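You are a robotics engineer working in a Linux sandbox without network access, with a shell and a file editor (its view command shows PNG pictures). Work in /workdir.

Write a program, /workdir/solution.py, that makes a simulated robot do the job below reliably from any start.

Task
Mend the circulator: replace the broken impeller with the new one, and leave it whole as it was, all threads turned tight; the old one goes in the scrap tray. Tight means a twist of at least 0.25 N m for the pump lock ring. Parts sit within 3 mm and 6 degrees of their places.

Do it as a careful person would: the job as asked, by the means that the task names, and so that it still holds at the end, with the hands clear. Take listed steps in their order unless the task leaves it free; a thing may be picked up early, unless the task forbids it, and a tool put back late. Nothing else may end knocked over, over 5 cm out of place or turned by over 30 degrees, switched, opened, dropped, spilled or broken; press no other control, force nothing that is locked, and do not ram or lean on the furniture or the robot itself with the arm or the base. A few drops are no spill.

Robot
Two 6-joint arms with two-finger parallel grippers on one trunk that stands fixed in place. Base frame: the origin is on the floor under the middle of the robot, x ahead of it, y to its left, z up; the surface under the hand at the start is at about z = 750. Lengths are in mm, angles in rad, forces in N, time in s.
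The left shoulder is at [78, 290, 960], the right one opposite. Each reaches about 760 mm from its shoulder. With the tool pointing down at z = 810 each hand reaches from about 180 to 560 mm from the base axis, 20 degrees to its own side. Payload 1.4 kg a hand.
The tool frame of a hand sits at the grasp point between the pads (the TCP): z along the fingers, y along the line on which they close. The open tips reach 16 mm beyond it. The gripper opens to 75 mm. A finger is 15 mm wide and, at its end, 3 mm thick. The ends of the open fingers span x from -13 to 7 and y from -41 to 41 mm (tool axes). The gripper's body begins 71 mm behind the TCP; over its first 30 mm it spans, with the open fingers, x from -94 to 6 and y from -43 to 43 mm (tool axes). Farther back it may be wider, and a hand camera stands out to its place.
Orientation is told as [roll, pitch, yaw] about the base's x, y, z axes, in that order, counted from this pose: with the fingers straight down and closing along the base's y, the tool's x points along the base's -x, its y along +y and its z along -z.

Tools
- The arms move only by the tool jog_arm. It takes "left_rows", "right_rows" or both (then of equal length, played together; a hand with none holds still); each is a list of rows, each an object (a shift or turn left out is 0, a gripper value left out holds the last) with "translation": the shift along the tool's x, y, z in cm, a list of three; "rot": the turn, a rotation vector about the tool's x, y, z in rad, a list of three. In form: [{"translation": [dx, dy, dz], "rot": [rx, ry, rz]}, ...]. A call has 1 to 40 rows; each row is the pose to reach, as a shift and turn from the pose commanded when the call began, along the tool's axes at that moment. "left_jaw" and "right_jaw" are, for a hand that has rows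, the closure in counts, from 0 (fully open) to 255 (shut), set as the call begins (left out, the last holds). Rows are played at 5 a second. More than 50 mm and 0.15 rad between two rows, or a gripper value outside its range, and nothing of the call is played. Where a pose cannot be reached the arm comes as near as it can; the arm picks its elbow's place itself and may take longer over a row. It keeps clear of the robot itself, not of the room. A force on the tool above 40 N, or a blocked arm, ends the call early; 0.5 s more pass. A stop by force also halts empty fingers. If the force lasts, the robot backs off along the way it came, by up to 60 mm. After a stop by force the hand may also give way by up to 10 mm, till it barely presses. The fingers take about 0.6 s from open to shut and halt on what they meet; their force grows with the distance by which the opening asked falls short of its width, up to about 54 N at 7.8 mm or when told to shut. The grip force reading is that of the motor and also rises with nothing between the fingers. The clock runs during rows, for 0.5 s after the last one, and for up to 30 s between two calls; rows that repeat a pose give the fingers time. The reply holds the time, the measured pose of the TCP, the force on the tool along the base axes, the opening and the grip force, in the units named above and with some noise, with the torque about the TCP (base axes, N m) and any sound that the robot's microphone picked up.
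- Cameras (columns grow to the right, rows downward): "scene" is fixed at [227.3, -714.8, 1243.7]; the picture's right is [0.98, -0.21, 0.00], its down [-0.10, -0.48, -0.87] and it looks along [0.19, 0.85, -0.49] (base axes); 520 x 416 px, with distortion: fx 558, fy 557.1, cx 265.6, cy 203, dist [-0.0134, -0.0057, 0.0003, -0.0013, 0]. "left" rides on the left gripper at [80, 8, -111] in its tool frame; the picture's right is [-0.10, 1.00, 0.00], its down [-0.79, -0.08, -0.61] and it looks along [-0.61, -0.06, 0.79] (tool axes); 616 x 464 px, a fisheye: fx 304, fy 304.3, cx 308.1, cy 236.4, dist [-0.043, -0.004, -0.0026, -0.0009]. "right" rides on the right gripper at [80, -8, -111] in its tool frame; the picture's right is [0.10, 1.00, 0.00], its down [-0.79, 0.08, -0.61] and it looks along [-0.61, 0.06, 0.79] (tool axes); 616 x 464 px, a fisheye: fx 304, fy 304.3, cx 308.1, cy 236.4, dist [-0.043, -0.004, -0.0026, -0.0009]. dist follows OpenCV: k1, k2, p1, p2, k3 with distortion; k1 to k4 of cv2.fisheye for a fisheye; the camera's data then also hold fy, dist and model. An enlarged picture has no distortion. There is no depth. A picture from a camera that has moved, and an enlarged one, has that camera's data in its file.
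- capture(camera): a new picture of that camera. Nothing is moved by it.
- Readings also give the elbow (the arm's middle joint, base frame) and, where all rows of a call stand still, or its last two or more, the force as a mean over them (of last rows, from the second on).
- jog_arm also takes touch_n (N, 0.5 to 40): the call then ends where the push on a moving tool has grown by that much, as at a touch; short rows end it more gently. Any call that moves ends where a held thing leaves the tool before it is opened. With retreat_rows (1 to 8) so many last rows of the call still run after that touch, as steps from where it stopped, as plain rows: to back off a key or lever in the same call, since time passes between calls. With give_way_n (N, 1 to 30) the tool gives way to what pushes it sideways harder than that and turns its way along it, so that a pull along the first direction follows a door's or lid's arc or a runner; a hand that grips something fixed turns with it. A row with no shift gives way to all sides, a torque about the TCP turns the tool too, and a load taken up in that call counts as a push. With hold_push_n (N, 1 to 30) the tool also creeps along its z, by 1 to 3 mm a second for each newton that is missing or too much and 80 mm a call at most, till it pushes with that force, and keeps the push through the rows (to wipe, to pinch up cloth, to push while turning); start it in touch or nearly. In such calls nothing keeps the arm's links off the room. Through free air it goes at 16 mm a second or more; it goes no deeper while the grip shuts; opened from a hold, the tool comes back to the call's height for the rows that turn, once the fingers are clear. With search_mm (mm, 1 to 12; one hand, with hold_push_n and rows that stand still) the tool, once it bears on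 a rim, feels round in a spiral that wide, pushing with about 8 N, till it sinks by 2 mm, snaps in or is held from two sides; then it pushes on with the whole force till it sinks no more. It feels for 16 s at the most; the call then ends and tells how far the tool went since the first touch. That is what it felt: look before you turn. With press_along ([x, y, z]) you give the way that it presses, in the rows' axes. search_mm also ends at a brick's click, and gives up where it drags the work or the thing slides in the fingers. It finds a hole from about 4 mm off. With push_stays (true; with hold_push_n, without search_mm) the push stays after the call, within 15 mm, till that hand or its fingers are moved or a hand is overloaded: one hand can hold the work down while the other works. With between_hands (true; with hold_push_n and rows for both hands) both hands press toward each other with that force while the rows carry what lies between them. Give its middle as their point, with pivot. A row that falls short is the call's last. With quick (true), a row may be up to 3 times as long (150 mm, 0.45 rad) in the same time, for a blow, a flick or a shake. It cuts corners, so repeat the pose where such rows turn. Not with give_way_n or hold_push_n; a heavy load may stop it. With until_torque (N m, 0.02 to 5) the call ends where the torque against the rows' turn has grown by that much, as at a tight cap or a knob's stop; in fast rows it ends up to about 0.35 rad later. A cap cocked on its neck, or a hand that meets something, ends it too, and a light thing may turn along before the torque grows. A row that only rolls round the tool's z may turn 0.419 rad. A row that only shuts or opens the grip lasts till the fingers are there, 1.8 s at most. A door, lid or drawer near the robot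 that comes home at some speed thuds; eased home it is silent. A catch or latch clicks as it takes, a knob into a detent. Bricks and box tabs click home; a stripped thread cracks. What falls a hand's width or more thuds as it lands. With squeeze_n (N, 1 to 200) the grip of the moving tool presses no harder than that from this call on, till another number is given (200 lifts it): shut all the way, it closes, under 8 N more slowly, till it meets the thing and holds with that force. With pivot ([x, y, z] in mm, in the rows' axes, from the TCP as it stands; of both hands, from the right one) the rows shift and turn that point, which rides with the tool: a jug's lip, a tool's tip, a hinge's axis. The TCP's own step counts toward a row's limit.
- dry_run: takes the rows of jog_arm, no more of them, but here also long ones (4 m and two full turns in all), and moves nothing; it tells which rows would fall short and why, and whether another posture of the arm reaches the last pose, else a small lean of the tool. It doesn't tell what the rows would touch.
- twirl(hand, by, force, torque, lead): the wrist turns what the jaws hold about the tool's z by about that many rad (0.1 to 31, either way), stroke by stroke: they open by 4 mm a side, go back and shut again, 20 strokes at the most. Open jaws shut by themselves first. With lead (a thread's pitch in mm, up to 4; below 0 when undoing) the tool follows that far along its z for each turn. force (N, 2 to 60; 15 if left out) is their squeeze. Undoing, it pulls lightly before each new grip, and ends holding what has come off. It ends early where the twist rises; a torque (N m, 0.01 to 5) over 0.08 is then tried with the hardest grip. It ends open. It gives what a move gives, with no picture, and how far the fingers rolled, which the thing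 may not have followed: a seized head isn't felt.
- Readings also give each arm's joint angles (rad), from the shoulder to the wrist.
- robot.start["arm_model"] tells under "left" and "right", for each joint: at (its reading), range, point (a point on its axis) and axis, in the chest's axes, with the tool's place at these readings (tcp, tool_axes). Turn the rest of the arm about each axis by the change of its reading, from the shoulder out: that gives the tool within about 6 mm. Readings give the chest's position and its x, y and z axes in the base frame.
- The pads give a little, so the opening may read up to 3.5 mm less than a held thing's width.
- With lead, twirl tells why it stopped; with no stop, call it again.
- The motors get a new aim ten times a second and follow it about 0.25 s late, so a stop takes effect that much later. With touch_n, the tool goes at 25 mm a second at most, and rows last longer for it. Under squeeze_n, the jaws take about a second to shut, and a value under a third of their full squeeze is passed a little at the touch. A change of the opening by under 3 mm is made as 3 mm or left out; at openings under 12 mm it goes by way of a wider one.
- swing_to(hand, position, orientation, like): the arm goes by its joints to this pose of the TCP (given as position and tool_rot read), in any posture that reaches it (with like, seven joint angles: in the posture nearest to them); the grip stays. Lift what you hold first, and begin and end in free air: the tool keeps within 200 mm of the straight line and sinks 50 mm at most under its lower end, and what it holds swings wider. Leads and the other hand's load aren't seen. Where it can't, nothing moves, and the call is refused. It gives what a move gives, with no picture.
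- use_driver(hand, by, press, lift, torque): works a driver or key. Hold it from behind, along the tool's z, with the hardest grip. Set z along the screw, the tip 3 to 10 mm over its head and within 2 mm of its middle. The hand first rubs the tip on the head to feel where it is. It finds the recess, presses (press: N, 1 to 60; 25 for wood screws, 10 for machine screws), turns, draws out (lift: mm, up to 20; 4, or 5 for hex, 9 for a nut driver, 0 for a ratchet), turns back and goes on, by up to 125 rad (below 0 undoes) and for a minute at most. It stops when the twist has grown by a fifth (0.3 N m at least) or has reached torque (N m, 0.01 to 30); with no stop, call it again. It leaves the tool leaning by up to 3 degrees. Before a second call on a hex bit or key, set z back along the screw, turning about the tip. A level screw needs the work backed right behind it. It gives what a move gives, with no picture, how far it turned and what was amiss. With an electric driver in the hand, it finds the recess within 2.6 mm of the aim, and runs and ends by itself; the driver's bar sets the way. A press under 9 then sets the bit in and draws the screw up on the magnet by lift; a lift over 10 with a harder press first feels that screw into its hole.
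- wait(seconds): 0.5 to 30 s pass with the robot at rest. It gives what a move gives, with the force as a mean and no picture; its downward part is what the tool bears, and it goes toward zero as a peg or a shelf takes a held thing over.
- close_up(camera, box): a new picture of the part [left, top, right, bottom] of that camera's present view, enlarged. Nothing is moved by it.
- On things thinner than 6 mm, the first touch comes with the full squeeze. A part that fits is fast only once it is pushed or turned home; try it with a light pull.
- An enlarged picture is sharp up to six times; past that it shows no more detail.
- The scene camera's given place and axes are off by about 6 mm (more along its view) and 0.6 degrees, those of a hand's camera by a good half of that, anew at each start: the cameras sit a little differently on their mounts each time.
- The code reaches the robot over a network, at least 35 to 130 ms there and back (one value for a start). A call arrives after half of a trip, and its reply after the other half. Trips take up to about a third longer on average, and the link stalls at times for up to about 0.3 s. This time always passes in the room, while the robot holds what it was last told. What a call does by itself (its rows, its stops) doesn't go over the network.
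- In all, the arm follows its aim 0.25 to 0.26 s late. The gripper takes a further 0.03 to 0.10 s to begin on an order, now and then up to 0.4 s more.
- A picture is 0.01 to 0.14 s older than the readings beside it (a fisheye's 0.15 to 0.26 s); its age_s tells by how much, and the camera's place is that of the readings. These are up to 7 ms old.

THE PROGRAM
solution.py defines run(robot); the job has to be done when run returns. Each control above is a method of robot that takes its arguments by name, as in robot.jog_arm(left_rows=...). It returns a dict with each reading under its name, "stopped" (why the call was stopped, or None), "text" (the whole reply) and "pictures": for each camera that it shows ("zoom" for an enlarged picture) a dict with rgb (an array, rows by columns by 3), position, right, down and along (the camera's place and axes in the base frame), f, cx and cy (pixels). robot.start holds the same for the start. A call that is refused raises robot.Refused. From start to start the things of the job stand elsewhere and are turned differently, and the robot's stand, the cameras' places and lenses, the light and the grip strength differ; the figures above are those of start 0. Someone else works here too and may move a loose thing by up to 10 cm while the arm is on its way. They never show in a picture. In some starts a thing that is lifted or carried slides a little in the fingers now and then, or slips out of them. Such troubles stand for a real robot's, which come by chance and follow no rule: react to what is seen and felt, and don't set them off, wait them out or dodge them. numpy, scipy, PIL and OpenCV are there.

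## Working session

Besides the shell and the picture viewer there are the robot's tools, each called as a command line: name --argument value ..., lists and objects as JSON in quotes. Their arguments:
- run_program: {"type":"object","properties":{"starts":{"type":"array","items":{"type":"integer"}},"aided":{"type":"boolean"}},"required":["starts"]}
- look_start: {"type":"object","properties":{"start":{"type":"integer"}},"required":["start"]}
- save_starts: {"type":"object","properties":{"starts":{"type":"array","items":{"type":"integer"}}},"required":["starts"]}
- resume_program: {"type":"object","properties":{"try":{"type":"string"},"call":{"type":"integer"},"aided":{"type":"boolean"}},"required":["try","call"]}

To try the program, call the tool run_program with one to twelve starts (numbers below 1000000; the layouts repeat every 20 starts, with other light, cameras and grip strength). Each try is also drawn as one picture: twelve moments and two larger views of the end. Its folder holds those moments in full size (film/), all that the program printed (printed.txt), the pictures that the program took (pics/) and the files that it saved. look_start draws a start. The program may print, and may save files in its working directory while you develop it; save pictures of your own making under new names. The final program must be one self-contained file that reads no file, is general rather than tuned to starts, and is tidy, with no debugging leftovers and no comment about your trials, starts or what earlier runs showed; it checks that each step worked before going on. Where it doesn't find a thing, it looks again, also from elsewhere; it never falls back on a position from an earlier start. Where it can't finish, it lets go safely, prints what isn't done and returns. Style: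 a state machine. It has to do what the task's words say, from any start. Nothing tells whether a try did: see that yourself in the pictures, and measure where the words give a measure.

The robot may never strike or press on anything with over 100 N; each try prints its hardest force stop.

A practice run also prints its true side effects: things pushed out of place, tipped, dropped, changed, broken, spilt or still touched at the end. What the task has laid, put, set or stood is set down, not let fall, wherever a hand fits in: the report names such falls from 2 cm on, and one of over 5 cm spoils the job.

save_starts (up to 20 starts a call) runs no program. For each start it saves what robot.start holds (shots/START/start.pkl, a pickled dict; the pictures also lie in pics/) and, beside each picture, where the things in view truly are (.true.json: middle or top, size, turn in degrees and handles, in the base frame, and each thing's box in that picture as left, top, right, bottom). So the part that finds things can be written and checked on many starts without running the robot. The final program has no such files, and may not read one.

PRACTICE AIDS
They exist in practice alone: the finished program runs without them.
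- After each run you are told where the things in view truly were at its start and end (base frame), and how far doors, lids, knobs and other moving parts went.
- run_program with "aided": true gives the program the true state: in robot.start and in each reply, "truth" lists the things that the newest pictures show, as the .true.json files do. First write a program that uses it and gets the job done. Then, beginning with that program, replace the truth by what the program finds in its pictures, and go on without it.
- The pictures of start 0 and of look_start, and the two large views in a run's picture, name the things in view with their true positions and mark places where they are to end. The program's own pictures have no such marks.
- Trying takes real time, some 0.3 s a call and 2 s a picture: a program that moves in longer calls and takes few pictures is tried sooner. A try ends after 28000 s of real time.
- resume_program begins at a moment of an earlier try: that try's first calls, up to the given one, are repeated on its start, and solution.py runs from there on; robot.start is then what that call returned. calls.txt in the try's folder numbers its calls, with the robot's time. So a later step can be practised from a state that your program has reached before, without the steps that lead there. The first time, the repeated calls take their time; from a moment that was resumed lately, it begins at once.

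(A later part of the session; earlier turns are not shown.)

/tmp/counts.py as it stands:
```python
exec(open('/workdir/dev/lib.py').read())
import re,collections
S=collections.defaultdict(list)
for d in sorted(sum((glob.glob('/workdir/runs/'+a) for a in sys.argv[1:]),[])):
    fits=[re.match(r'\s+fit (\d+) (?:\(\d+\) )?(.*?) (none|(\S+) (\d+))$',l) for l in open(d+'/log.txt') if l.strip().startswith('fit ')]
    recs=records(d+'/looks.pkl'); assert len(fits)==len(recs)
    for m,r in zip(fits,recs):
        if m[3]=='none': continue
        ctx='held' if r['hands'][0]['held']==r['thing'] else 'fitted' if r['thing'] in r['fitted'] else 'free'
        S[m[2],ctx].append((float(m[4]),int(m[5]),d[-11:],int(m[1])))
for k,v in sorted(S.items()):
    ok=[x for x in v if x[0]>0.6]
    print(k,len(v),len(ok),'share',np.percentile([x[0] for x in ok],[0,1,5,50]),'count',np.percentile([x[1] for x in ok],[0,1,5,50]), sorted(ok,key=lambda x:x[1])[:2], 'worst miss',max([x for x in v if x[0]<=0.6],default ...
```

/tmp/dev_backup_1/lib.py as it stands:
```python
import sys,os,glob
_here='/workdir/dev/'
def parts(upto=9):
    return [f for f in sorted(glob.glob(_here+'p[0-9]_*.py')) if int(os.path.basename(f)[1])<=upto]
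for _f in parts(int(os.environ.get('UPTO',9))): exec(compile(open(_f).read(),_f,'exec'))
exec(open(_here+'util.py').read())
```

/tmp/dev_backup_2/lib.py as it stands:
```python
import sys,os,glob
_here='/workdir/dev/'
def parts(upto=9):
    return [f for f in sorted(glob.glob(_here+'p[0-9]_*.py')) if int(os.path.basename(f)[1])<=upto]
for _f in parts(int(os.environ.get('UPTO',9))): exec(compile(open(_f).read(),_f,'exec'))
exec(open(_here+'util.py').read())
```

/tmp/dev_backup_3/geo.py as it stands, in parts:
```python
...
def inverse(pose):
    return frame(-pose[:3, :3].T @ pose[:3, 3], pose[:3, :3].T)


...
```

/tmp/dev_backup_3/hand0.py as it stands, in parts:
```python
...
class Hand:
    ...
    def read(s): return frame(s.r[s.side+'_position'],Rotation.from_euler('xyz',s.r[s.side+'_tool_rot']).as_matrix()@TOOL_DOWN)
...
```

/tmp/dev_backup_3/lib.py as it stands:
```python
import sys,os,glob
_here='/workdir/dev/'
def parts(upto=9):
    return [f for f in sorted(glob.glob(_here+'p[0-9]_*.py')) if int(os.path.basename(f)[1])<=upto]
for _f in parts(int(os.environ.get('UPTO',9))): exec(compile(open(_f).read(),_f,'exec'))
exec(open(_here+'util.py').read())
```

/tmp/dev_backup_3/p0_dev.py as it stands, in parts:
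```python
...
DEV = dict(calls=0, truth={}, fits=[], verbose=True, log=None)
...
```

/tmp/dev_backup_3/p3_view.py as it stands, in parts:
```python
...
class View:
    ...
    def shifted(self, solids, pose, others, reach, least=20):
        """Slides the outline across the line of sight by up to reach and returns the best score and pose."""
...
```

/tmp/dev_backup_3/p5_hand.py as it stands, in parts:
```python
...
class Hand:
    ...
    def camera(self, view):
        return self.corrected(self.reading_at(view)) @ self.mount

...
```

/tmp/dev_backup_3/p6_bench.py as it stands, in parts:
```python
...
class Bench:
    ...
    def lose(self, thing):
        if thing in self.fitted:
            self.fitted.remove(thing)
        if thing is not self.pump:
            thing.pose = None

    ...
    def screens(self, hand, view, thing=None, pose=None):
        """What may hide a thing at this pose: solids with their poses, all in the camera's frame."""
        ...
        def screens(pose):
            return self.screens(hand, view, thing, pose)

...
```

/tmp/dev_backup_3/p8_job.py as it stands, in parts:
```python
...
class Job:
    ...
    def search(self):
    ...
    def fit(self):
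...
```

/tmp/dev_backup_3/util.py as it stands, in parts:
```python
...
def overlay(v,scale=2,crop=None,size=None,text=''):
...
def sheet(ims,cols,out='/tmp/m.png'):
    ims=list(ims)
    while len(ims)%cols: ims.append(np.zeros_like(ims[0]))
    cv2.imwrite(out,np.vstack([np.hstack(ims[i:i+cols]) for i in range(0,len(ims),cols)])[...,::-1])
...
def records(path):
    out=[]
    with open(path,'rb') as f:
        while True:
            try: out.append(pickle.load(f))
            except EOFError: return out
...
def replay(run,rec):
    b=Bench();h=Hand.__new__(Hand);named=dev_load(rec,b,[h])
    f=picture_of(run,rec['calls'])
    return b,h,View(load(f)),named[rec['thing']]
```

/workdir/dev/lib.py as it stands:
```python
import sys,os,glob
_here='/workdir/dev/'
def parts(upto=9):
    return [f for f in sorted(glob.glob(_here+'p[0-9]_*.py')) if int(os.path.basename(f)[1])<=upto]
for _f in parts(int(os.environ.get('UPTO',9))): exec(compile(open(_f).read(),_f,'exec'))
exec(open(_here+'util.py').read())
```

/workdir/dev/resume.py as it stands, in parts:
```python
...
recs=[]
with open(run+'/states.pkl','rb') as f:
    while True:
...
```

run_program --starts '[61,62,65,67,68,69,71,72]' --aided true

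```text
start 61: the program crashed; ended at 49 s after 22 calls; force stops 0; side effects: none; picture: runs/025_start61/film.png
truly, at the start (base frame, mm): circulator motor middle [476.0, 117.0, 792.0], turned -82.0 degrees; new impeller middle [459.0, 281.0, 772.0], turned 75.0 degrees; pump cover middle [476.0, 117.0, 841.0], turned -82.0 degrees; pump lock ring middle [476.0, 117.0, 828.0], turned -82.0 degrees; scrap top [416.0, -70.0, 754.0], turned -90.0 degrees; scrap tray middle [416.0, -70.0, 764.0], turned -90.0 degrees; impeller board middle [472.0, 269.0, 755.0], turned -86.0 degrees; circulator leaflet middle [719.0, 166.0, 883.0], turned -94.0 degrees
truly, at the end (base frame, mm): circulator motor middle [476.0, 117.0, 792.0], turned -82.0 degrees; new impeller middle [349.0, 226.0, 762.0], turned 129.0 degrees; pump cover middle [476.0, 117.0, 841.0], turned -82.0 degrees; pump lock ring middle [476.0, 117.0, 828.0], turned -82.0 degrees; scrap top [416.0, -70.0, 754.0], turned -90.0 degrees; impeller board middle [472.0, 269.0, 755.0], turned -86.0 degrees; scrap tray middle [416.0, -70.0, 764.0], turned -90.0 degrees; circulator leaflet middle [719.0, 166.0, 883.0], turned -94.0 degrees
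truly, parts that move: pizza box lid turns from 90 (shut) to 0 (open) degrees: 0 at the start, 0 to 0 on the way, 0 at the end; pizza box left lid wing turns from 90 (shut) to 0 (open) degrees: 0 at the start, 0 to 0 on the way, 0 at the end
Traceback (most recent call last):
  File "solution.py", line 1456, in run
    dev_state(job, State.PARK); job.park()
                                ~~~~~~~~^^
  File "solution.py", line 1120, in park
    self.travel(tool_for(place, yaw, hand.grasp))
    ~~~~~~~~~~~^^^^^^^^^^^^^^^^^^^^^^^^^^^^^^^^^^
  File "solution.py", line 1316, in travel
    self.move(self.planner.aloft(self.hand.pose), self.planner.aloft(target))
    ~~~~~~~~~^^^^^^^^^^^^^^^^^^^^^^^^^^^^^^^^^^^^^^^^^^^^^^^^^^^^^^^^^^^^^^^^
  File "solution.py", line 1309, in move
    raise Trouble(f'the {self.hand.side} hand was stopped: {self.hand.reply["stopped"]}')
<run_path>.Trouble: the left hand was stopped: stopped in row 7 (left hand): the held thing left the tool; the commanded pose is now the measured one

start 62: the program ran to its end; ended at 87 s after 47 calls; force stops 0; side effects: none; picture: runs/025_start62/film.png
truly, at the start (base frame, mm): circulator motor middle [453.0, -13.0, 792.0], turned -97.0 degrees; new impeller middle [384.0, 154.0, 772.0], turned -23.0 degrees; pump cover middle [453.0, -13.0, 841.0], turned -97.0 degrees; pump lock ring middle [453.0, -13.0, 828.0], turned -97.0 degrees; scrap top [398.0, -193.0, 754.0], turned -80.0 degrees; impeller board middle [369.0, 170.0, 755.0], turned -108.0 degrees; scrap tray middle [398.0, -193.0, 764.0], turned -80.0 degrees; circulator leaflet middle [630.0, 10.0, 883.0], turned -90.0 degrees
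truly, at the end (base frame, mm): circulator motor middle [453.0, -13.0, 792.0], turned -97.0 degrees; new impeller middle [364.0, 8.0, 764.0], turned -21.0 degrees; pump cover middle [453.0, -13.0, 841.0], turned -97.0 degrees; pump lock ring middle [453.0, -13.0, 828.0], turned -97.0 degrees; scrap top [398.0, -193.0, 754.0], turned -80.0 degrees; scrap tray middle [398.0, -193.0, 764.0], turned -80.0 degrees; impeller board middle [369.0, 170.0, 755.0], turned -108.0 degrees; circulator leaflet middle [630.0, 10.0, 883.0], turned -90.0 degrees

start 65: the program ran to its end; ended at 83 s after 47 calls; force stops 0; side effects: none; picture: runs/025_start65/film.png
truly, at the start (base frame, mm): circulator motor middle [486.0, 34.0, 792.0], turned -87.0 degrees; new impeller middle [428.0, 236.0, 772.0], turned -77.0 degrees; pump cover middle [486.0, 34.0, 841.0], turned -87.0 degrees; pump lock ring middle [486.0, 34.0, 828.0], turned -87.0 degrees; scrap top [384.0, -154.0, 754.0], turned -89.0 degrees; impeller board middle [428.0, 236.0, 755.0], turned -77.0 degrees; scrap tray middle [384.0, -154.0, 764.0], turned -89.0 degrees; circulator leaflet middle [679.0, 73.0, 883.0], turned -93.0 degrees
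truly, at the end (base frame, mm): circulator motor middle [486.0, 34.0, 792.0], turned -87.0 degrees; new impeller middle [343.0, 2.0, 764.0], turned -77.0 degrees; pump cover middle [486.0, 34.0, 841.0], turned -87.0 degrees; pump lock ring middle [486.0, 34.0, 828.0], turned -87.0 degrees; scrap top [384.0, -154.0, 754.0], turned -89.0 degrees; scrap tray middle [384.0, -154.0, 764.0], turned -89.0 degrees; impeller board middle [428.0, 236.0, 755.0], turned -77.0 degrees; circulator leaflet middle [679.0, 73.0, 883.0], turned -93.0 degrees; pizza box left lid wing middle [529.0, 78.0, 401.0], turned to 0.0 degrees (shut 90.0, open 0.0)
truly, parts that move: pizza box lid turns from 90 (shut) to 0 (open) degrees: 0 at the start, 0 to 0 on the way, 0 at the end; pizza box left lid wing turns from 90 (shut) to 0 (open) degrees: 0 at the start, 0 to 0 on the way, 0 at the end

start 67: the program crashed; ended at 14 s after 6 calls; force stops 0; side effects: none; picture: runs/025_start67/film.png
truly, at the start (base frame, mm): circulator motor middle [387.0, 98.0, 792.0], turned -97.0 degrees; new impeller middle [425.0, 302.0, 772.0], turned -76.0 degrees; pump cover middle [387.0, 98.0, 841.0], turned -97.0 degrees; pump lock ring middle [387.0, 98.0, 828.0], turned -97.0 degrees; broken impeller middle [387.0, 98.0, 828.0], turned -97.0 degrees; scrap top [401.0, -86.0, 754.0], turned -83.0 degrees; impeller board middle [425.0, 302.0, 755.0], turned -76.0 degrees; scrap tray middle [401.0, -86.0, 764.0], turned -83.0 degrees; circulator leaflet middle [645.0, 142.0, 883.0], turned -104.0 degrees
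truly, at the end (base frame, mm): circulator motor middle [387.0, 98.0, 792.0], turned -97.0 degrees; new impeller middle [425.0, 302.0, 772.0], turned -76.0 degrees; pump cover middle [387.0, 98.0, 841.0], turned -97.0 degrees; pump lock ring middle [387.0, 98.0, 828.0], turned -97.0 degrees; scrap top [401.0, -86.0, 754.0], turned -83.0 degrees; impeller board middle [425.0, 302.0, 755.0], turned -76.0 degrees; scrap tray middle [401.0, -86.0, 764.0], turned -83.0 degrees; circulator leaflet middle [645.0, 142.0, 883.0], turned -104.0 degrees
Traceback (most recent call last):
  File "solution.py", line 1454, in run
    dev_state(job, State.TAKE); job.take()
                                ~~~~~~~~^^
  File "solution.py", line 1103, in take
    yaw = self.visit(part, [part.pose, bench.tray.pose if part is bench.old else bench.seat(part)])
  File "solution.py", line 1329, in visit
    hand, self.lean = self.planner.grip(part, places, self.hand)
                      ~~~~~~~~~~~~~~~~~^^^^^^^^^^^^^^^^^^^^^^^^^
  File "solution.py", line 990, in grip
    return max(((hand, lean) for hand in self.hands for lean in LEANS), key=merit)
  File "solution.py", line 986, in merit
    margin = min(self.ease(hand, place, grasp).max() for place in places)
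  File "solution.py", line 986, in <genexpr>
    margin = min(self.ease(hand, place, grasp).max() for place in places)
                 ~~~~~~~~~^^^^^^^^^^^^^^^^^^^^
  File "solution.py", line 963, in ease
    pose = tool_for(place, yaw, grasp)
  File "solution.py", line 946, in tool_for
    return place @ frame(-axes @ grasp[:3, 3], axes)
           ~~~~~~^~~~~~~~~~~~~~~~~~~~~~~~~~~~~~~~~~~
ValueError: matmul: Input operand 0 does not have enough dimensions (has 0, gufunc core with signature (n?,k),(k,m?)->(n?,m?) requires 1)

start 68: the program ran to its end; ended at 80 s after 47 calls; force stops 0; side effects: none; picture: runs/025_start68/film.png
truly, at the start (base frame, mm): circulator motor middle [393.0, 3.0, 792.0], turned -85.0 degrees; new impeller middle [465.0, 189.0, 772.0], turned -93.0 degrees; pump cover middle [393.0, 3.0, 841.0], turned -85.0 degrees; pump lock ring middle [393.0, 3.0, 828.0], turned -85.0 degrees; scrap top [471.0, -189.0, 754.0], turned -105.0 degrees; scrap tray middle [471.0, -189.0, 764.0], turned -105.0 degrees; impeller board middle [465.0, 189.0, 755.0], turned -93.0 degrees
truly, at the end (base frame, mm): circulator motor middle [393.0, 3.0, 792.0], turned -85.0 degrees; new impeller middle [364.0, 286.0, 764.0], turned -93.0 degrees; pump cover middle [393.0, 3.0, 841.0], turned -85.0 degrees; pump lock ring middle [393.0, 3.0, 828.0], turned -85.0 degrees; scrap top [471.0, -189.0, 754.0], turned -105.0 degrees; impeller board middle [465.0, 189.0, 755.0], turned -93.0 degrees; scrap tray middle [471.0, -189.0, 764.0], turned -105.0 degrees; circulator leaflet middle [738.0, 107.0, 883.0], turned -94.0 degrees

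start 69: the program ran to its end; ended at 95 s after 48 calls; force stops 0; side effects: none; picture: runs/025_start69/film.png
truly, at the start (base frame, mm): circulator motor middle [477.0, -56.0, 792.0], turned -75.0 degrees; new impeller middle [421.0, 129.0, 772.0], turned -90.0 degrees; pump cover middle [477.0, -56.0, 841.0], turned -75.0 degrees; pump lock ring middle [477.0, -56.0, 828.0], turned -75.0 degrees; scrap top [373.0, -228.0, 754.0], turned -90.0 degrees; scrap tray middle [373.0, -228.0, 764.0], turned -90.0 degrees; impeller board middle [421.0, 129.0, 755.0], turned -90.0 degrees; circulator leaflet middle [685.0, -32.0, 883.0], turned -92.0 degrees
truly, at the end (base frame, mm): circulator motor middle [477.0, -56.0, 792.0], turned -75.0 degrees; new impeller middle [338.0, -51.0, 764.0], turned -113.0 degrees; pump cover middle [477.0, -56.0, 841.0], turned -75.0 degrees; pump lock ring middle [477.0, -56.0, 828.0], turned -75.0 degrees; scrap top [373.0, -228.0, 754.0], turned -90.0 degrees; scrap tray middle [373.0, -228.0, 764.0], turned -90.0 degrees; impeller board middle [421.0, 129.0, 755.0], turned -90.0 degrees; circulator leaflet middle [685.0, -32.0, 883.0], turned -92.0 degrees; pizza box left lid wing middle [529.0, -22.0, 401.0], turned to 0.0 degrees (shut 90.0, open 0.0)
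truly, parts that move: pizza box lid turns from 90 (shut) to 0 (open) degrees: 0 at the start, 0 to 0 on the way, 0 at the end; pizza box left lid wing turns from 90 (shut) to 0 (open) degrees: 0 at the start, 0 to 0 on the way, 0 at the end

start 71: the program ran to its end; ended at 79 s after 49 calls; force stops 0; side effects: none; picture: runs/025_start71/film.png
truly, at the start (base frame, mm): circulator motor middle [416.0, 9.0, 792.0], turned -76.0 degrees; new impeller middle [470.0, 211.0, 772.0], turned -88.0 degrees; pump cover middle [416.0, 9.0, 841.0], turned -76.0 degrees; pump lock ring middle [416.0, 9.0, 828.0], turned -76.0 degrees; scrap top [436.0, -190.0, 754.0], turned -94.0 degrees; impeller board middle [470.0, 211.0, 755.0], turned -88.0 degrees; scrap tray middle [436.0, -190.0, 764.0], turned -94.0 degrees; circulator leaflet middle [685.0, 68.0, 883.0], turned -84.0 degrees
truly, at the end (base frame, mm): circulator motor middle [416.0, 9.0, 792.0], turned -76.0 degrees; new impeller middle [366.0, 142.0, 764.0], turned -58.0 degrees; pump cover middle [416.0, 9.0, 841.0], turned -76.0 degrees; pump lock ring middle [416.0, 9.0, 828.0], turned -76.0 degrees; scrap top [436.0, -190.0, 754.0], turned -94.0 degrees; impeller board middle [470.0, 211.0, 755.0], turned -88.0 degrees; scrap tray middle [436.0, -190.0, 764.0], turned -94.0 degrees; circulator leaflet middle [685.0, 68.0, 883.0], turned -84.0 degrees; pizza box lid flap middle [460.0, 145.0, 401.0], turned to 0.0 degrees (shut 90.0, open 0.0)
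truly, parts that move: pizza box lid flap turns from 90 (shut) to 0 (open) degrees: 0 at the start, 0 to 0 on the way, 0 at the end; pizza box lid turns from 90 (shut) to 0 (open) degrees: 0 at the start, 0 to 0 on the way, 0 at the end; pizza box left lid wing turns from 90 (shut) to 0 (open) degrees: 0 at the start, 0 to 0 on the way, 0 at the end

start 72: the program ran to its end; ended at 78 s after 47 calls; force stops 0; side effects: none; picture: runs/025_start72/film.png
truly, at the start (base frame, mm): circulator motor middle [355.0, 6.0, 792.0], turned -70.0 degrees; new impeller middle [420.0, 165.0, 772.0], turned -90.0 degrees; pump cover middle [355.0, 6.0, 841.0], turned -70.0 degrees; pump lock ring middle [355.0, 6.0, 828.0], turned -70.0 degrees; scrap top [380.0, -186.0, 754.0], turned -94.0 degrees; scrap tray middle [380.0, -186.0, 764.0], turned -94.0 degrees; impeller board middle [420.0, 165.0, 755.0], turned -90.0 degrees; circulator leaflet middle [625.0, 26.0, 883.0], turned -82.0 degrees
truly, at the end (base frame, mm): circulator motor middle [355.0, 6.0, 792.0], turned -70.0 degrees; new impeller middle [318.0, 253.0, 764.0], turned -90.0 degrees; pump cover middle [355.0, 6.0, 841.0], turned -70.0 degrees; pump lock ring middle [355.0, 6.0, 828.0], turned -70.0 degrees; scrap top [380.0, -186.0, 754.0], turned -94.0 degrees; impeller board middle [420.0, 165.0, 755.0], turned -90.0 degrees; scrap tray middle [380.0, -186.0, 764.0], turned -94.0 degrees; circulator leaflet middle [625.0, 26.0, 883.0], turned -82.0 degrees; lower dishwasher rack middle [650.0, 235.0, 541.0], turned 0.0 degrees
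```

```bash
cd /workdir; cat runs/025_start67/log.txt | cut -c1-200; tail -8 runs/025_start61/log.txt | cut -c1-330; ls runs/025_start61 runs/025_start61/film runs/025_start67
```

```text
== SURVEY None call 0 t0
      #1 t2 l 7  at [249.3 329.7 981.4] miss [-0.7 -0.3  1.4] [0.3 0.1 0.1] F [-0.5, -0.5, -0.5] T [0.02, -0.06, 0.02] gap 75.1 lee 0.27
      #2 t4 r 7  at [ 299.9 -137.9  998.5] miss [-0.1  2.1 -1.5] [-0.   0.1 -0. ] F [0.1, 1.0, 0.0] T [-0.01, -0.02, 0.0] gap 75.1 lee 0.42
   calibrate right 0.88 [ 1.32 -1.59  0.18]
   fit 1 (001) pump 0.91 363
   pump placed [392.37  97.59 750.  ] [  0.    -0.   -96.27]
      #4 t12 r 10  at [ 251.1 -331.6  980.9] miss [ 1.1 -1.6  0.9] [-0.1 -0.2 -0.2] F [-0.6, 0.5, -0.3] T [0.0, 0.01, -0.05] gap 75.1 lee 0.27
      #5 t14 l 10  at [299.4 141.  999.6] miss [-0.6  1.  -0.4] [-0.4  0.1 -0.3] F [-0.7, -0.1, -0.9] T [-0.03, 0.02, -0.01] gap 75.1 lee 0.43
   calibrate left 0.85 [ 3.75 -1.79 -1.59]
   fit 2 (002) pump 0.93 391
   pump placed [393.29  98.46 750.  ] [  0.    -0.   -96.49]
   registered right [-0.    1.24  1.26] [-0.7  -0.82 -0.22]
   registered left [ 0.   -1.24  1.96] [ 0.02 -3.22  1.43]
   fit 3 (001) scrap tray 0.88 225
   fit 4 (001) new impeller 0.53 38
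   fit 5 (002) new impeller 0.4 70
== TAKE new impeller call 6 t14
      truth [('motor', [476.0, 117.0, 792.0], -82.0, 0), ('new', [459.0, 281.0, 772.0], 75.0, 0), ('cover', [476.0, 117.0, 841.0], -82.0, 0), ('ring', [476.0, 117.0, 828.0], -82.0, 0), ('tray', [416.0, -70.0, 764.0], -90.0, 0)]
      #17 t39 l 2  at [457.  285.3 796.2] miss [-0.9  0.3 -0.1] [-0.2 -0.1  0. ] F [0.0, 0.4, 1.3] T [-0.01, 0.02, -0.03] gap 26.4 lee 0.67
      #18 t40 l 2  at [456.9 284.7 790.6] miss [-1.  -0.3 -1.2] [-0.1  0.5 -0.1] F [-0.5, -0.4, 0.0] T [0.01, 0.01, -0.02] gap 26.4 lee 0.67
      #19 t41 l 2  at [459.3 284.4 789.1] miss [ 1.4 -0.6  0.3] [ 0.  -0.3 -0.1] F [0.6, -0.1, 0.7] T [-0.03, -0.01, -0.02] gap 26.4 lee 0.67
      #20 t42 l 3 {'squeeze_n': 35, 'left_jaw': 255} at [458.8 285.  788.4] miss [-0.5  0.6 -0.7] [-0.1  0.1  0.2] F [-0.2, 0.5, 0.8] T [0.03, 0.02, 0.01] gap 12.8 lee 0.67
      #21 t45 l 11  at [458.  284.7 903.5] miss [-0.8 -0.3 -4.5] [0.  0.5 0.1] F [-0.1, -0.1, -0.6] T [0.03, 0.0, 0.02] gap 12.8 lee 0.55
== PARK new impeller call 21 t45
      #22 t48 l 7  at [365.9 226.9 909.6] miss [0.6 0.1 1.6] [ 0.1 -0.2 -0.1] F [0.9, 0.1, 0.1] T [0.02, -0.01, -0.01] gap 0.0 lee 0.63 heard: thud stopped in row 7 (left hand): the held thing left the tool; the commanded pose is now the measured one
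runs/025_start61:
calls.txt
film
film.png
fit_001.jpg
fit_002.jpg
fit_005.jpg
fit_006.jpg
fit_007.jpg
log.txt
looks.pkl
pics
printed.txt
solution.py
states.pkl

runs/025_start61/film:
00_0s.png
01_12s.png
02_12s.png
03_27s.png
04_27s.png
05_34s.png
06_34s.png
07_39s.png
08_39s.png
09_45s.png
10_45s.png
11_49s.png

runs/025_start67:
calls.txt
film
film.png
fit_001.jpg
fit_002.jpg
log.txt
looks.pkl
pics
printed.txt
solution.py
states.pkl
```

View /workdir/runs/025_start61/film.png

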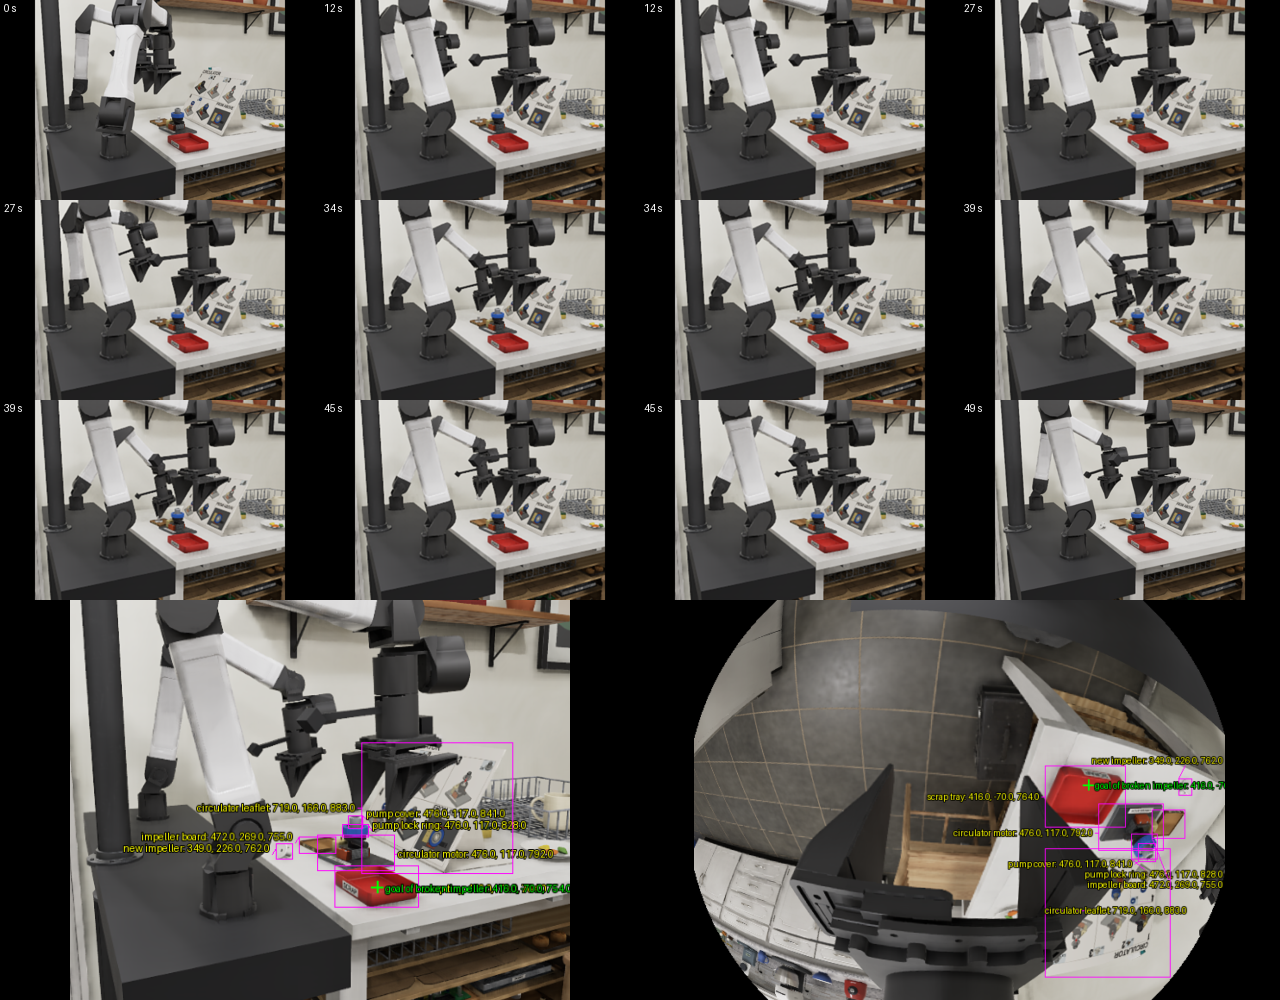

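```bash
cd /workdir; cat > /tmp/t41.py <<'E'
exec(open('/workdir/dev/lib.py').read())
DEV['save']=False; DEV['log']=open('/dev/null','w')
ims=[]
for run in sorted(glob.glob('/workdir/runs/025_*')):
    st=[r for r in records(run+'/states.pkl') if r['state']=='SEARCH']
    if not st: continue
    pose=st[0]['poses'][5]; out=[];row=[]
    for rec in records(run+'/looks.pkl'):
        if rec['calls']<=st[0]['calls'] or rec['thing']!='new impeller': continue
        b,h,v,th=replay(run,rec)
        if v.fisheye: continue
        b.lose(th)
        g=inverse(h.camera(v))@pose
        sc=b.screens(h,v,th,g)
        s,p=v.shifted(th.solids,g,sc,14,20)
        f=v.fit(th.solids,p,sc,(10,.05))
        if 0.4<f.share<.85: f=v.fit(th.solids,f.pose,sc,(10,.05))
        if not hasattr(f,'debug'): row.append(np.zeros((260,260,3),np.uint8));continue
        out.append('%.2f/%d %s'%(f.share,f.count,((h.camera(v)@f.pose)-pose)[:3,3].round()))
        v.debug=f.debug
        row.append(overlay(v,1,30,260,'%s %d %.2f'%(run[-2:],rec['calls'],f.share)))
    print(run[-2:],*out); ims+=row[:7]
sheet(ims,7)
E
python3 /tmp/t41.py
```

```text
62 0.81/149 [-0. -2. -3.] 0.67/119 [-5.  8.  5.] 0.68/126 [ 0. -2. -4.] 0.75/138 [-2. -2. -0.] 0.78/142 [ 2.  2. -3.] 0.00/0 [-3. 11. -3.] 0.11/16 [18.  7.  4.]
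65 0.68/125 [ 0. -3. -1.] 0.81/144 [ 1. -3. -3.] 0.59/108 [-0. -2. -1.] 0.70/128 [-1. -3. -2.] 0.71/130 [ 2. -1. -6.] 0.75/132 [ 1.  0. -7.] 0.80/137 [ 2. -0. -6.]
68 0.73/134 [-7. -6.  1.] 0.71/130 [-8. -7.  2.] 0.71/130 [-8. -7.  2.] 0.71/128 [-8. -7.  3.] 0.72/137 [7. 7. 2.] 0.80/144 [4. 3. 1.] 0.83/144 [3. 2. 1.]
69 0.61/113 [ 5. -3. -0.] 0.73/135 [ 4. -3.  1.] 0.60/114 [ 5. -3. -2.] 0.77/97 [ 5. -7. -1.] 0.69/126 [ 5. -1. -1.] 0.39/67 [-1. -1.  1.] 0.37/64 [-2. -2.  1.]
71 0.71/131 [ 1. -0.  1.] 0.73/134 [ 0. -0.  1.] 0.75/138 [ 1. -1.  2.] 0.63/48 [-1. -0.  3.] 0.73/138 [ 4.  2. -1.] 0.76/136 [ 2.  2. -2.] 0.81/145 [ 1.  1. -2.]
72 0.72/133 [ 4. -2.  2.] 0.67/123 [ 3. -2.  2.] 0.81/147 [ 4. -1.  1.] 0.69/127 [ 3. -2.  5.] 0.69/131 [4. 6. 2.] 0.76/136 [3. 3. 2.] 0.85/148 [2. 2. 2.]
```

View /tmp/m.png

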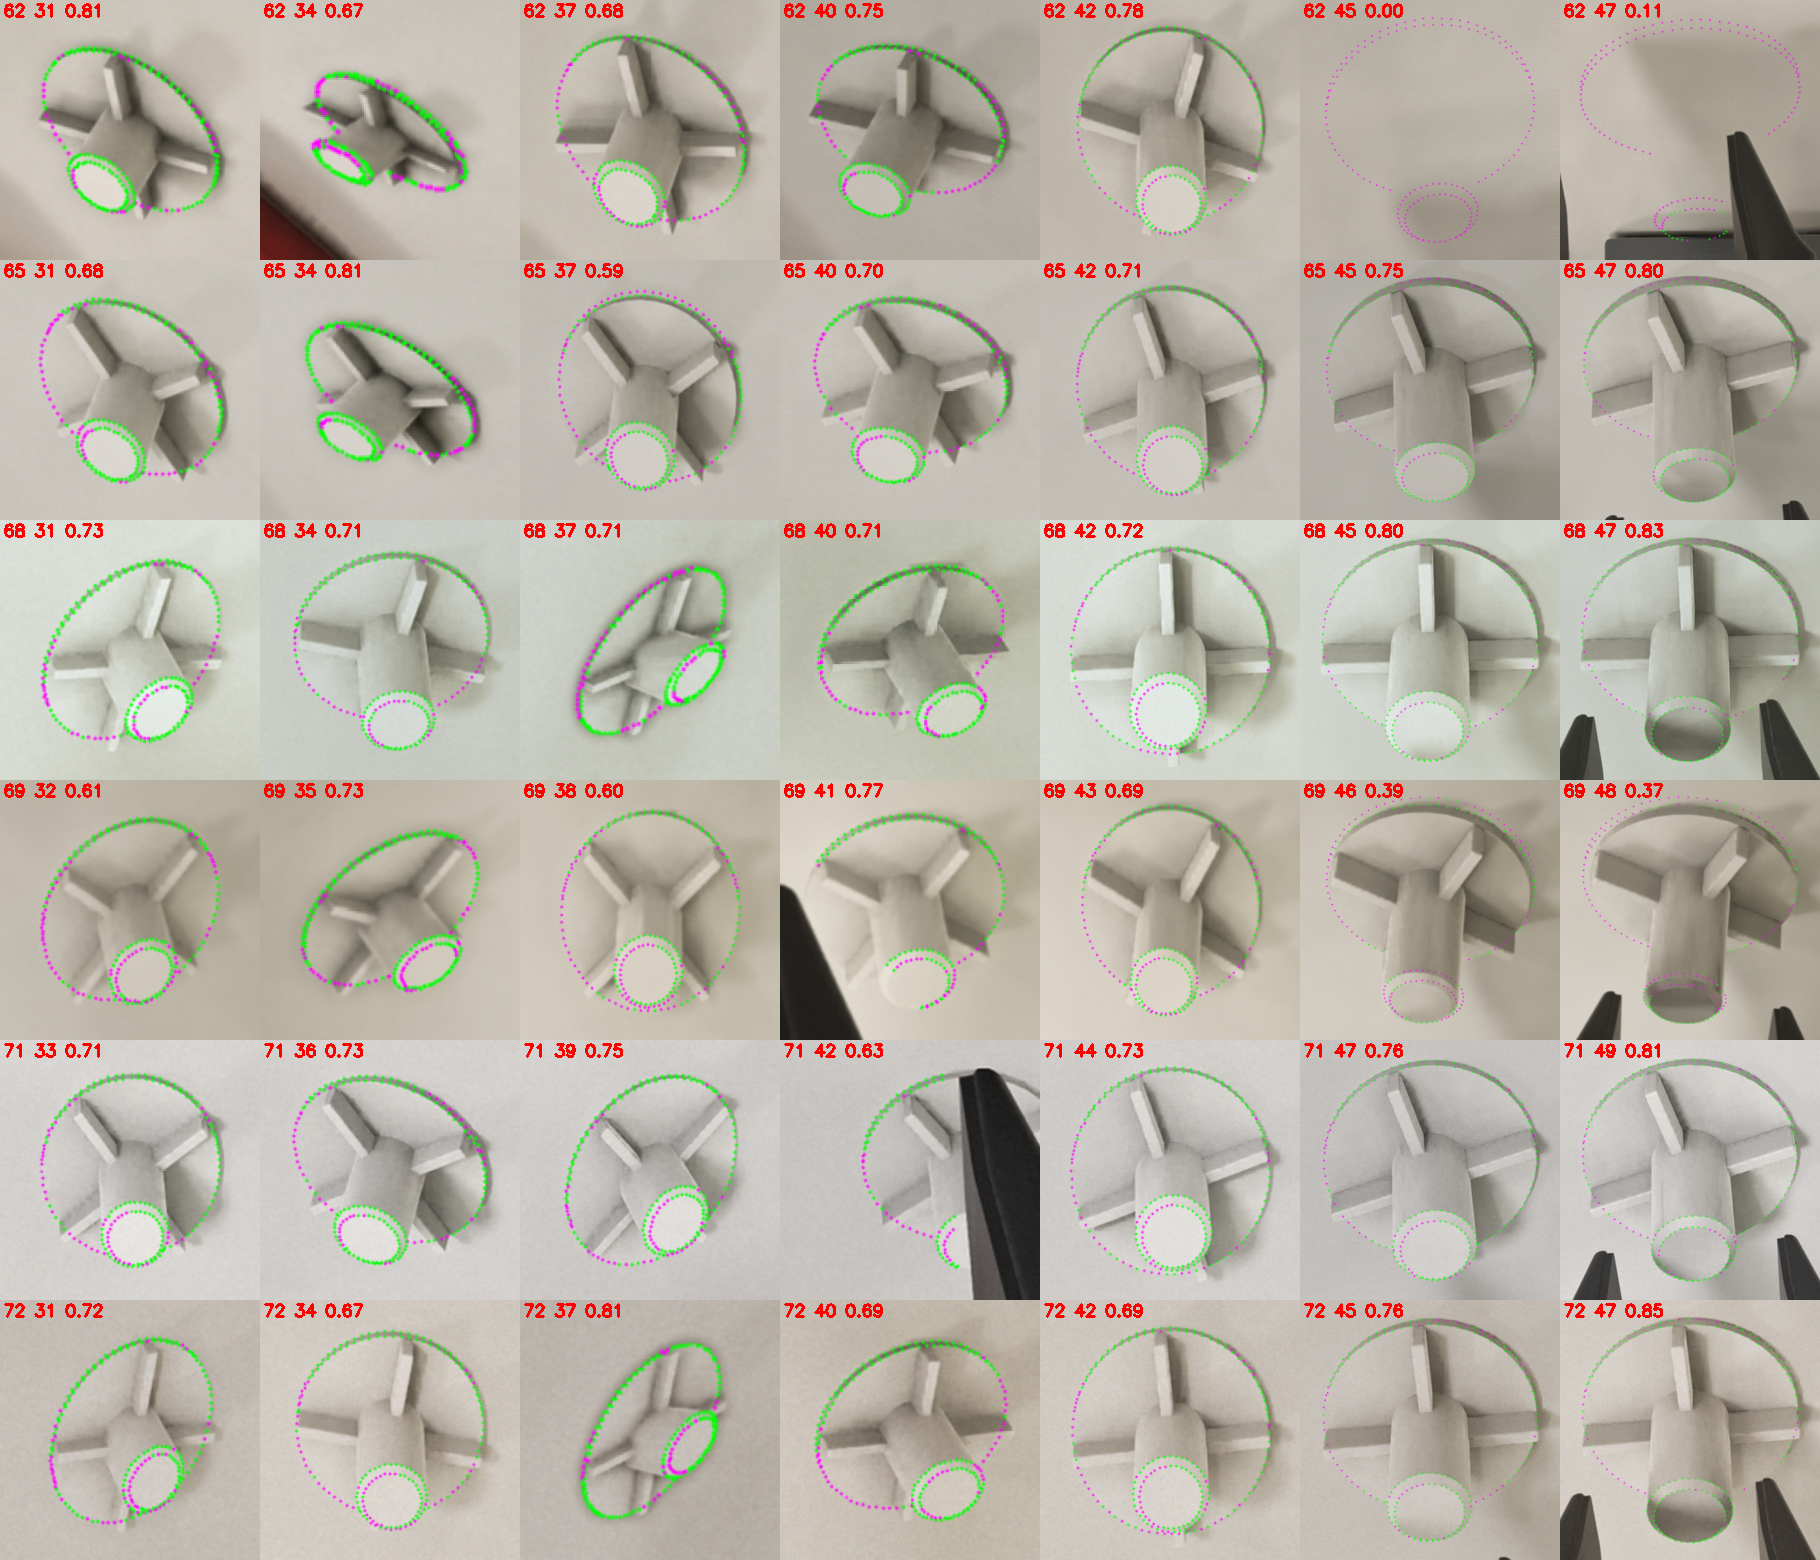

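```bash
cd /workdir; python3 /tmp/counts.py '023_*' '021_*' | cut -c1-330; echo; grep -h "look .* impeller from pump" runs/02[13]_*/log.txt | python3 -c "
import sys,re,numpy as np
A=[]
for l in sys.stdin:
    p=np.array(re.search(r'from pump \[([^]]*)\]',l).group(1).split(),float); t=np.array(re.search(r'tilt \[([^]]*)\]',l).group(1).split(),float)
    if np.hypot(*p[:2])<15 and p[2]<72: A.append((np.hypot(*p[:2]),p[2],np.hypot(*t)))
A=np.array(A);print(len(A),np.percentile(A,[0,5,50,95,99,100],axis=0))"
```

```text
('cover', 'fitted') 98 98 share [0.75 0.75 0.79 0.85] count [169.   169.97 177.   191.5 ] [(0.75, 169, '021_start30', 69), (0.75, 170, '021_start30', 28)] worst miss None
('cover', 'free') 96 96 share [0.81 0.83 0.84 0.91] count [186.   190.75 196.5  208.  ] [(0.81, 186, '021_start37', 70), (0.83, 191, '023_start49', 38)] worst miss None
('cover', 'held') 117 117 share [0.9  0.91 0.91 0.94] count [172.   173.32 177.   185.  ] [(0.92, 172, '023_start43', 62), (0.93, 173, '021_start39', 71)] worst miss None
('lock ring', 'fitted') 624 624 share [0.77 0.82 0.86 0.92] count [122. 132. 137. 150.] [(0.88, 122, '021_start30', 139), (0.77, 124, '023_start45', 30)] worst miss None
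('lock ring', 'free') 109 101 share [0.75 0.76 0.77 0.85] count [152. 155. 157. 173.] [(0.75, 152, '023_start44', 75), (0.77, 155, '021_start33', 88)] worst miss (0.13, 27, '021_start29', 97)
('lock ring', 'held') 145 145 share [0.73 0.73 0.74 0.79] count [101.   106.44 115.2  134.  ] [(0.83, 101, '023_start45', 87), (0.82, 106, '023_start40', 91)] worst miss None
('new impeller', 'fitted') 24 24 share [0.74 0.74 0.76 0.8 ] count [74.   74.23 75.   86.  ] [(0.76, 74, '021_start29', 73), (0.78, 75, '021_start34', 59)] worst miss None
('new impeller', 'free') 115 101 share [0.76 0.77 0.8  0.88] count [ 42. 135. 140. 156.] [(0.88, 42, '021_start33', 50), (0.77, 135, '021_start38', 4)] worst miss (0.45, 58, '021_start39', 4)
('new impeller', 'held') 144 144 share [0.72 0.72 0.74 0.88] count [ 39.    42.15  57.   115.  ] [(0.91, 39, '023_start49', 59), (0.82, 40, '021_start34', 57)] worst miss None
('old impeller', 'fitted') 72 72 share [0.73 0.73 0.81 0.9 ] count [66.   66.   79.05 96.  ] [(0.73, 66, '021_start41', 38), (0.73, 66, '023_start45', 44)] worst miss None
('old impeller', 'free') 48 48 share [0.79 0.79 0.8  0.89] count [142.   142.94 144.   167.  ] [(0.79, 142, '023_start47', 40), (0.8, 144, '021_start34', 40)] worst miss None
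('pump', 'free') 1294 1275 share [0.66 0.78 0.84 0.93] count [ 38.   336.48 355.   405.  ] [(0.73, 38, '023_start35', 2), (0.84, 279, '021_start46', 122)] worst miss (0.49, 226, '021_start30', 7)
('scrap tray', 'free') 73 73 share [0.73 0.74 0.77 0.93] count [167.   168.44 190.2  227.  ] [(0.75, 167, '023_start43', 39), (0.73, 169, '021_start29', 45)] worst miss None

122 [[0.00000000e+00 6.19200000e+01 5.00000000e-02]
 [1.05000000e-02 6.27815000e+01 1.30829040e-01]
 [1.54720671e-01 6.39650000e+01 3.18903758e-01]
 [1.08909886e+00 6.57380000e+01 8.54224451e-01]
 [1.41676759e+00 6.73196000e+01 4.15764382e+00]
 [4.03401785e+00 7.04700000e+01 4.50177743e+00]]
```

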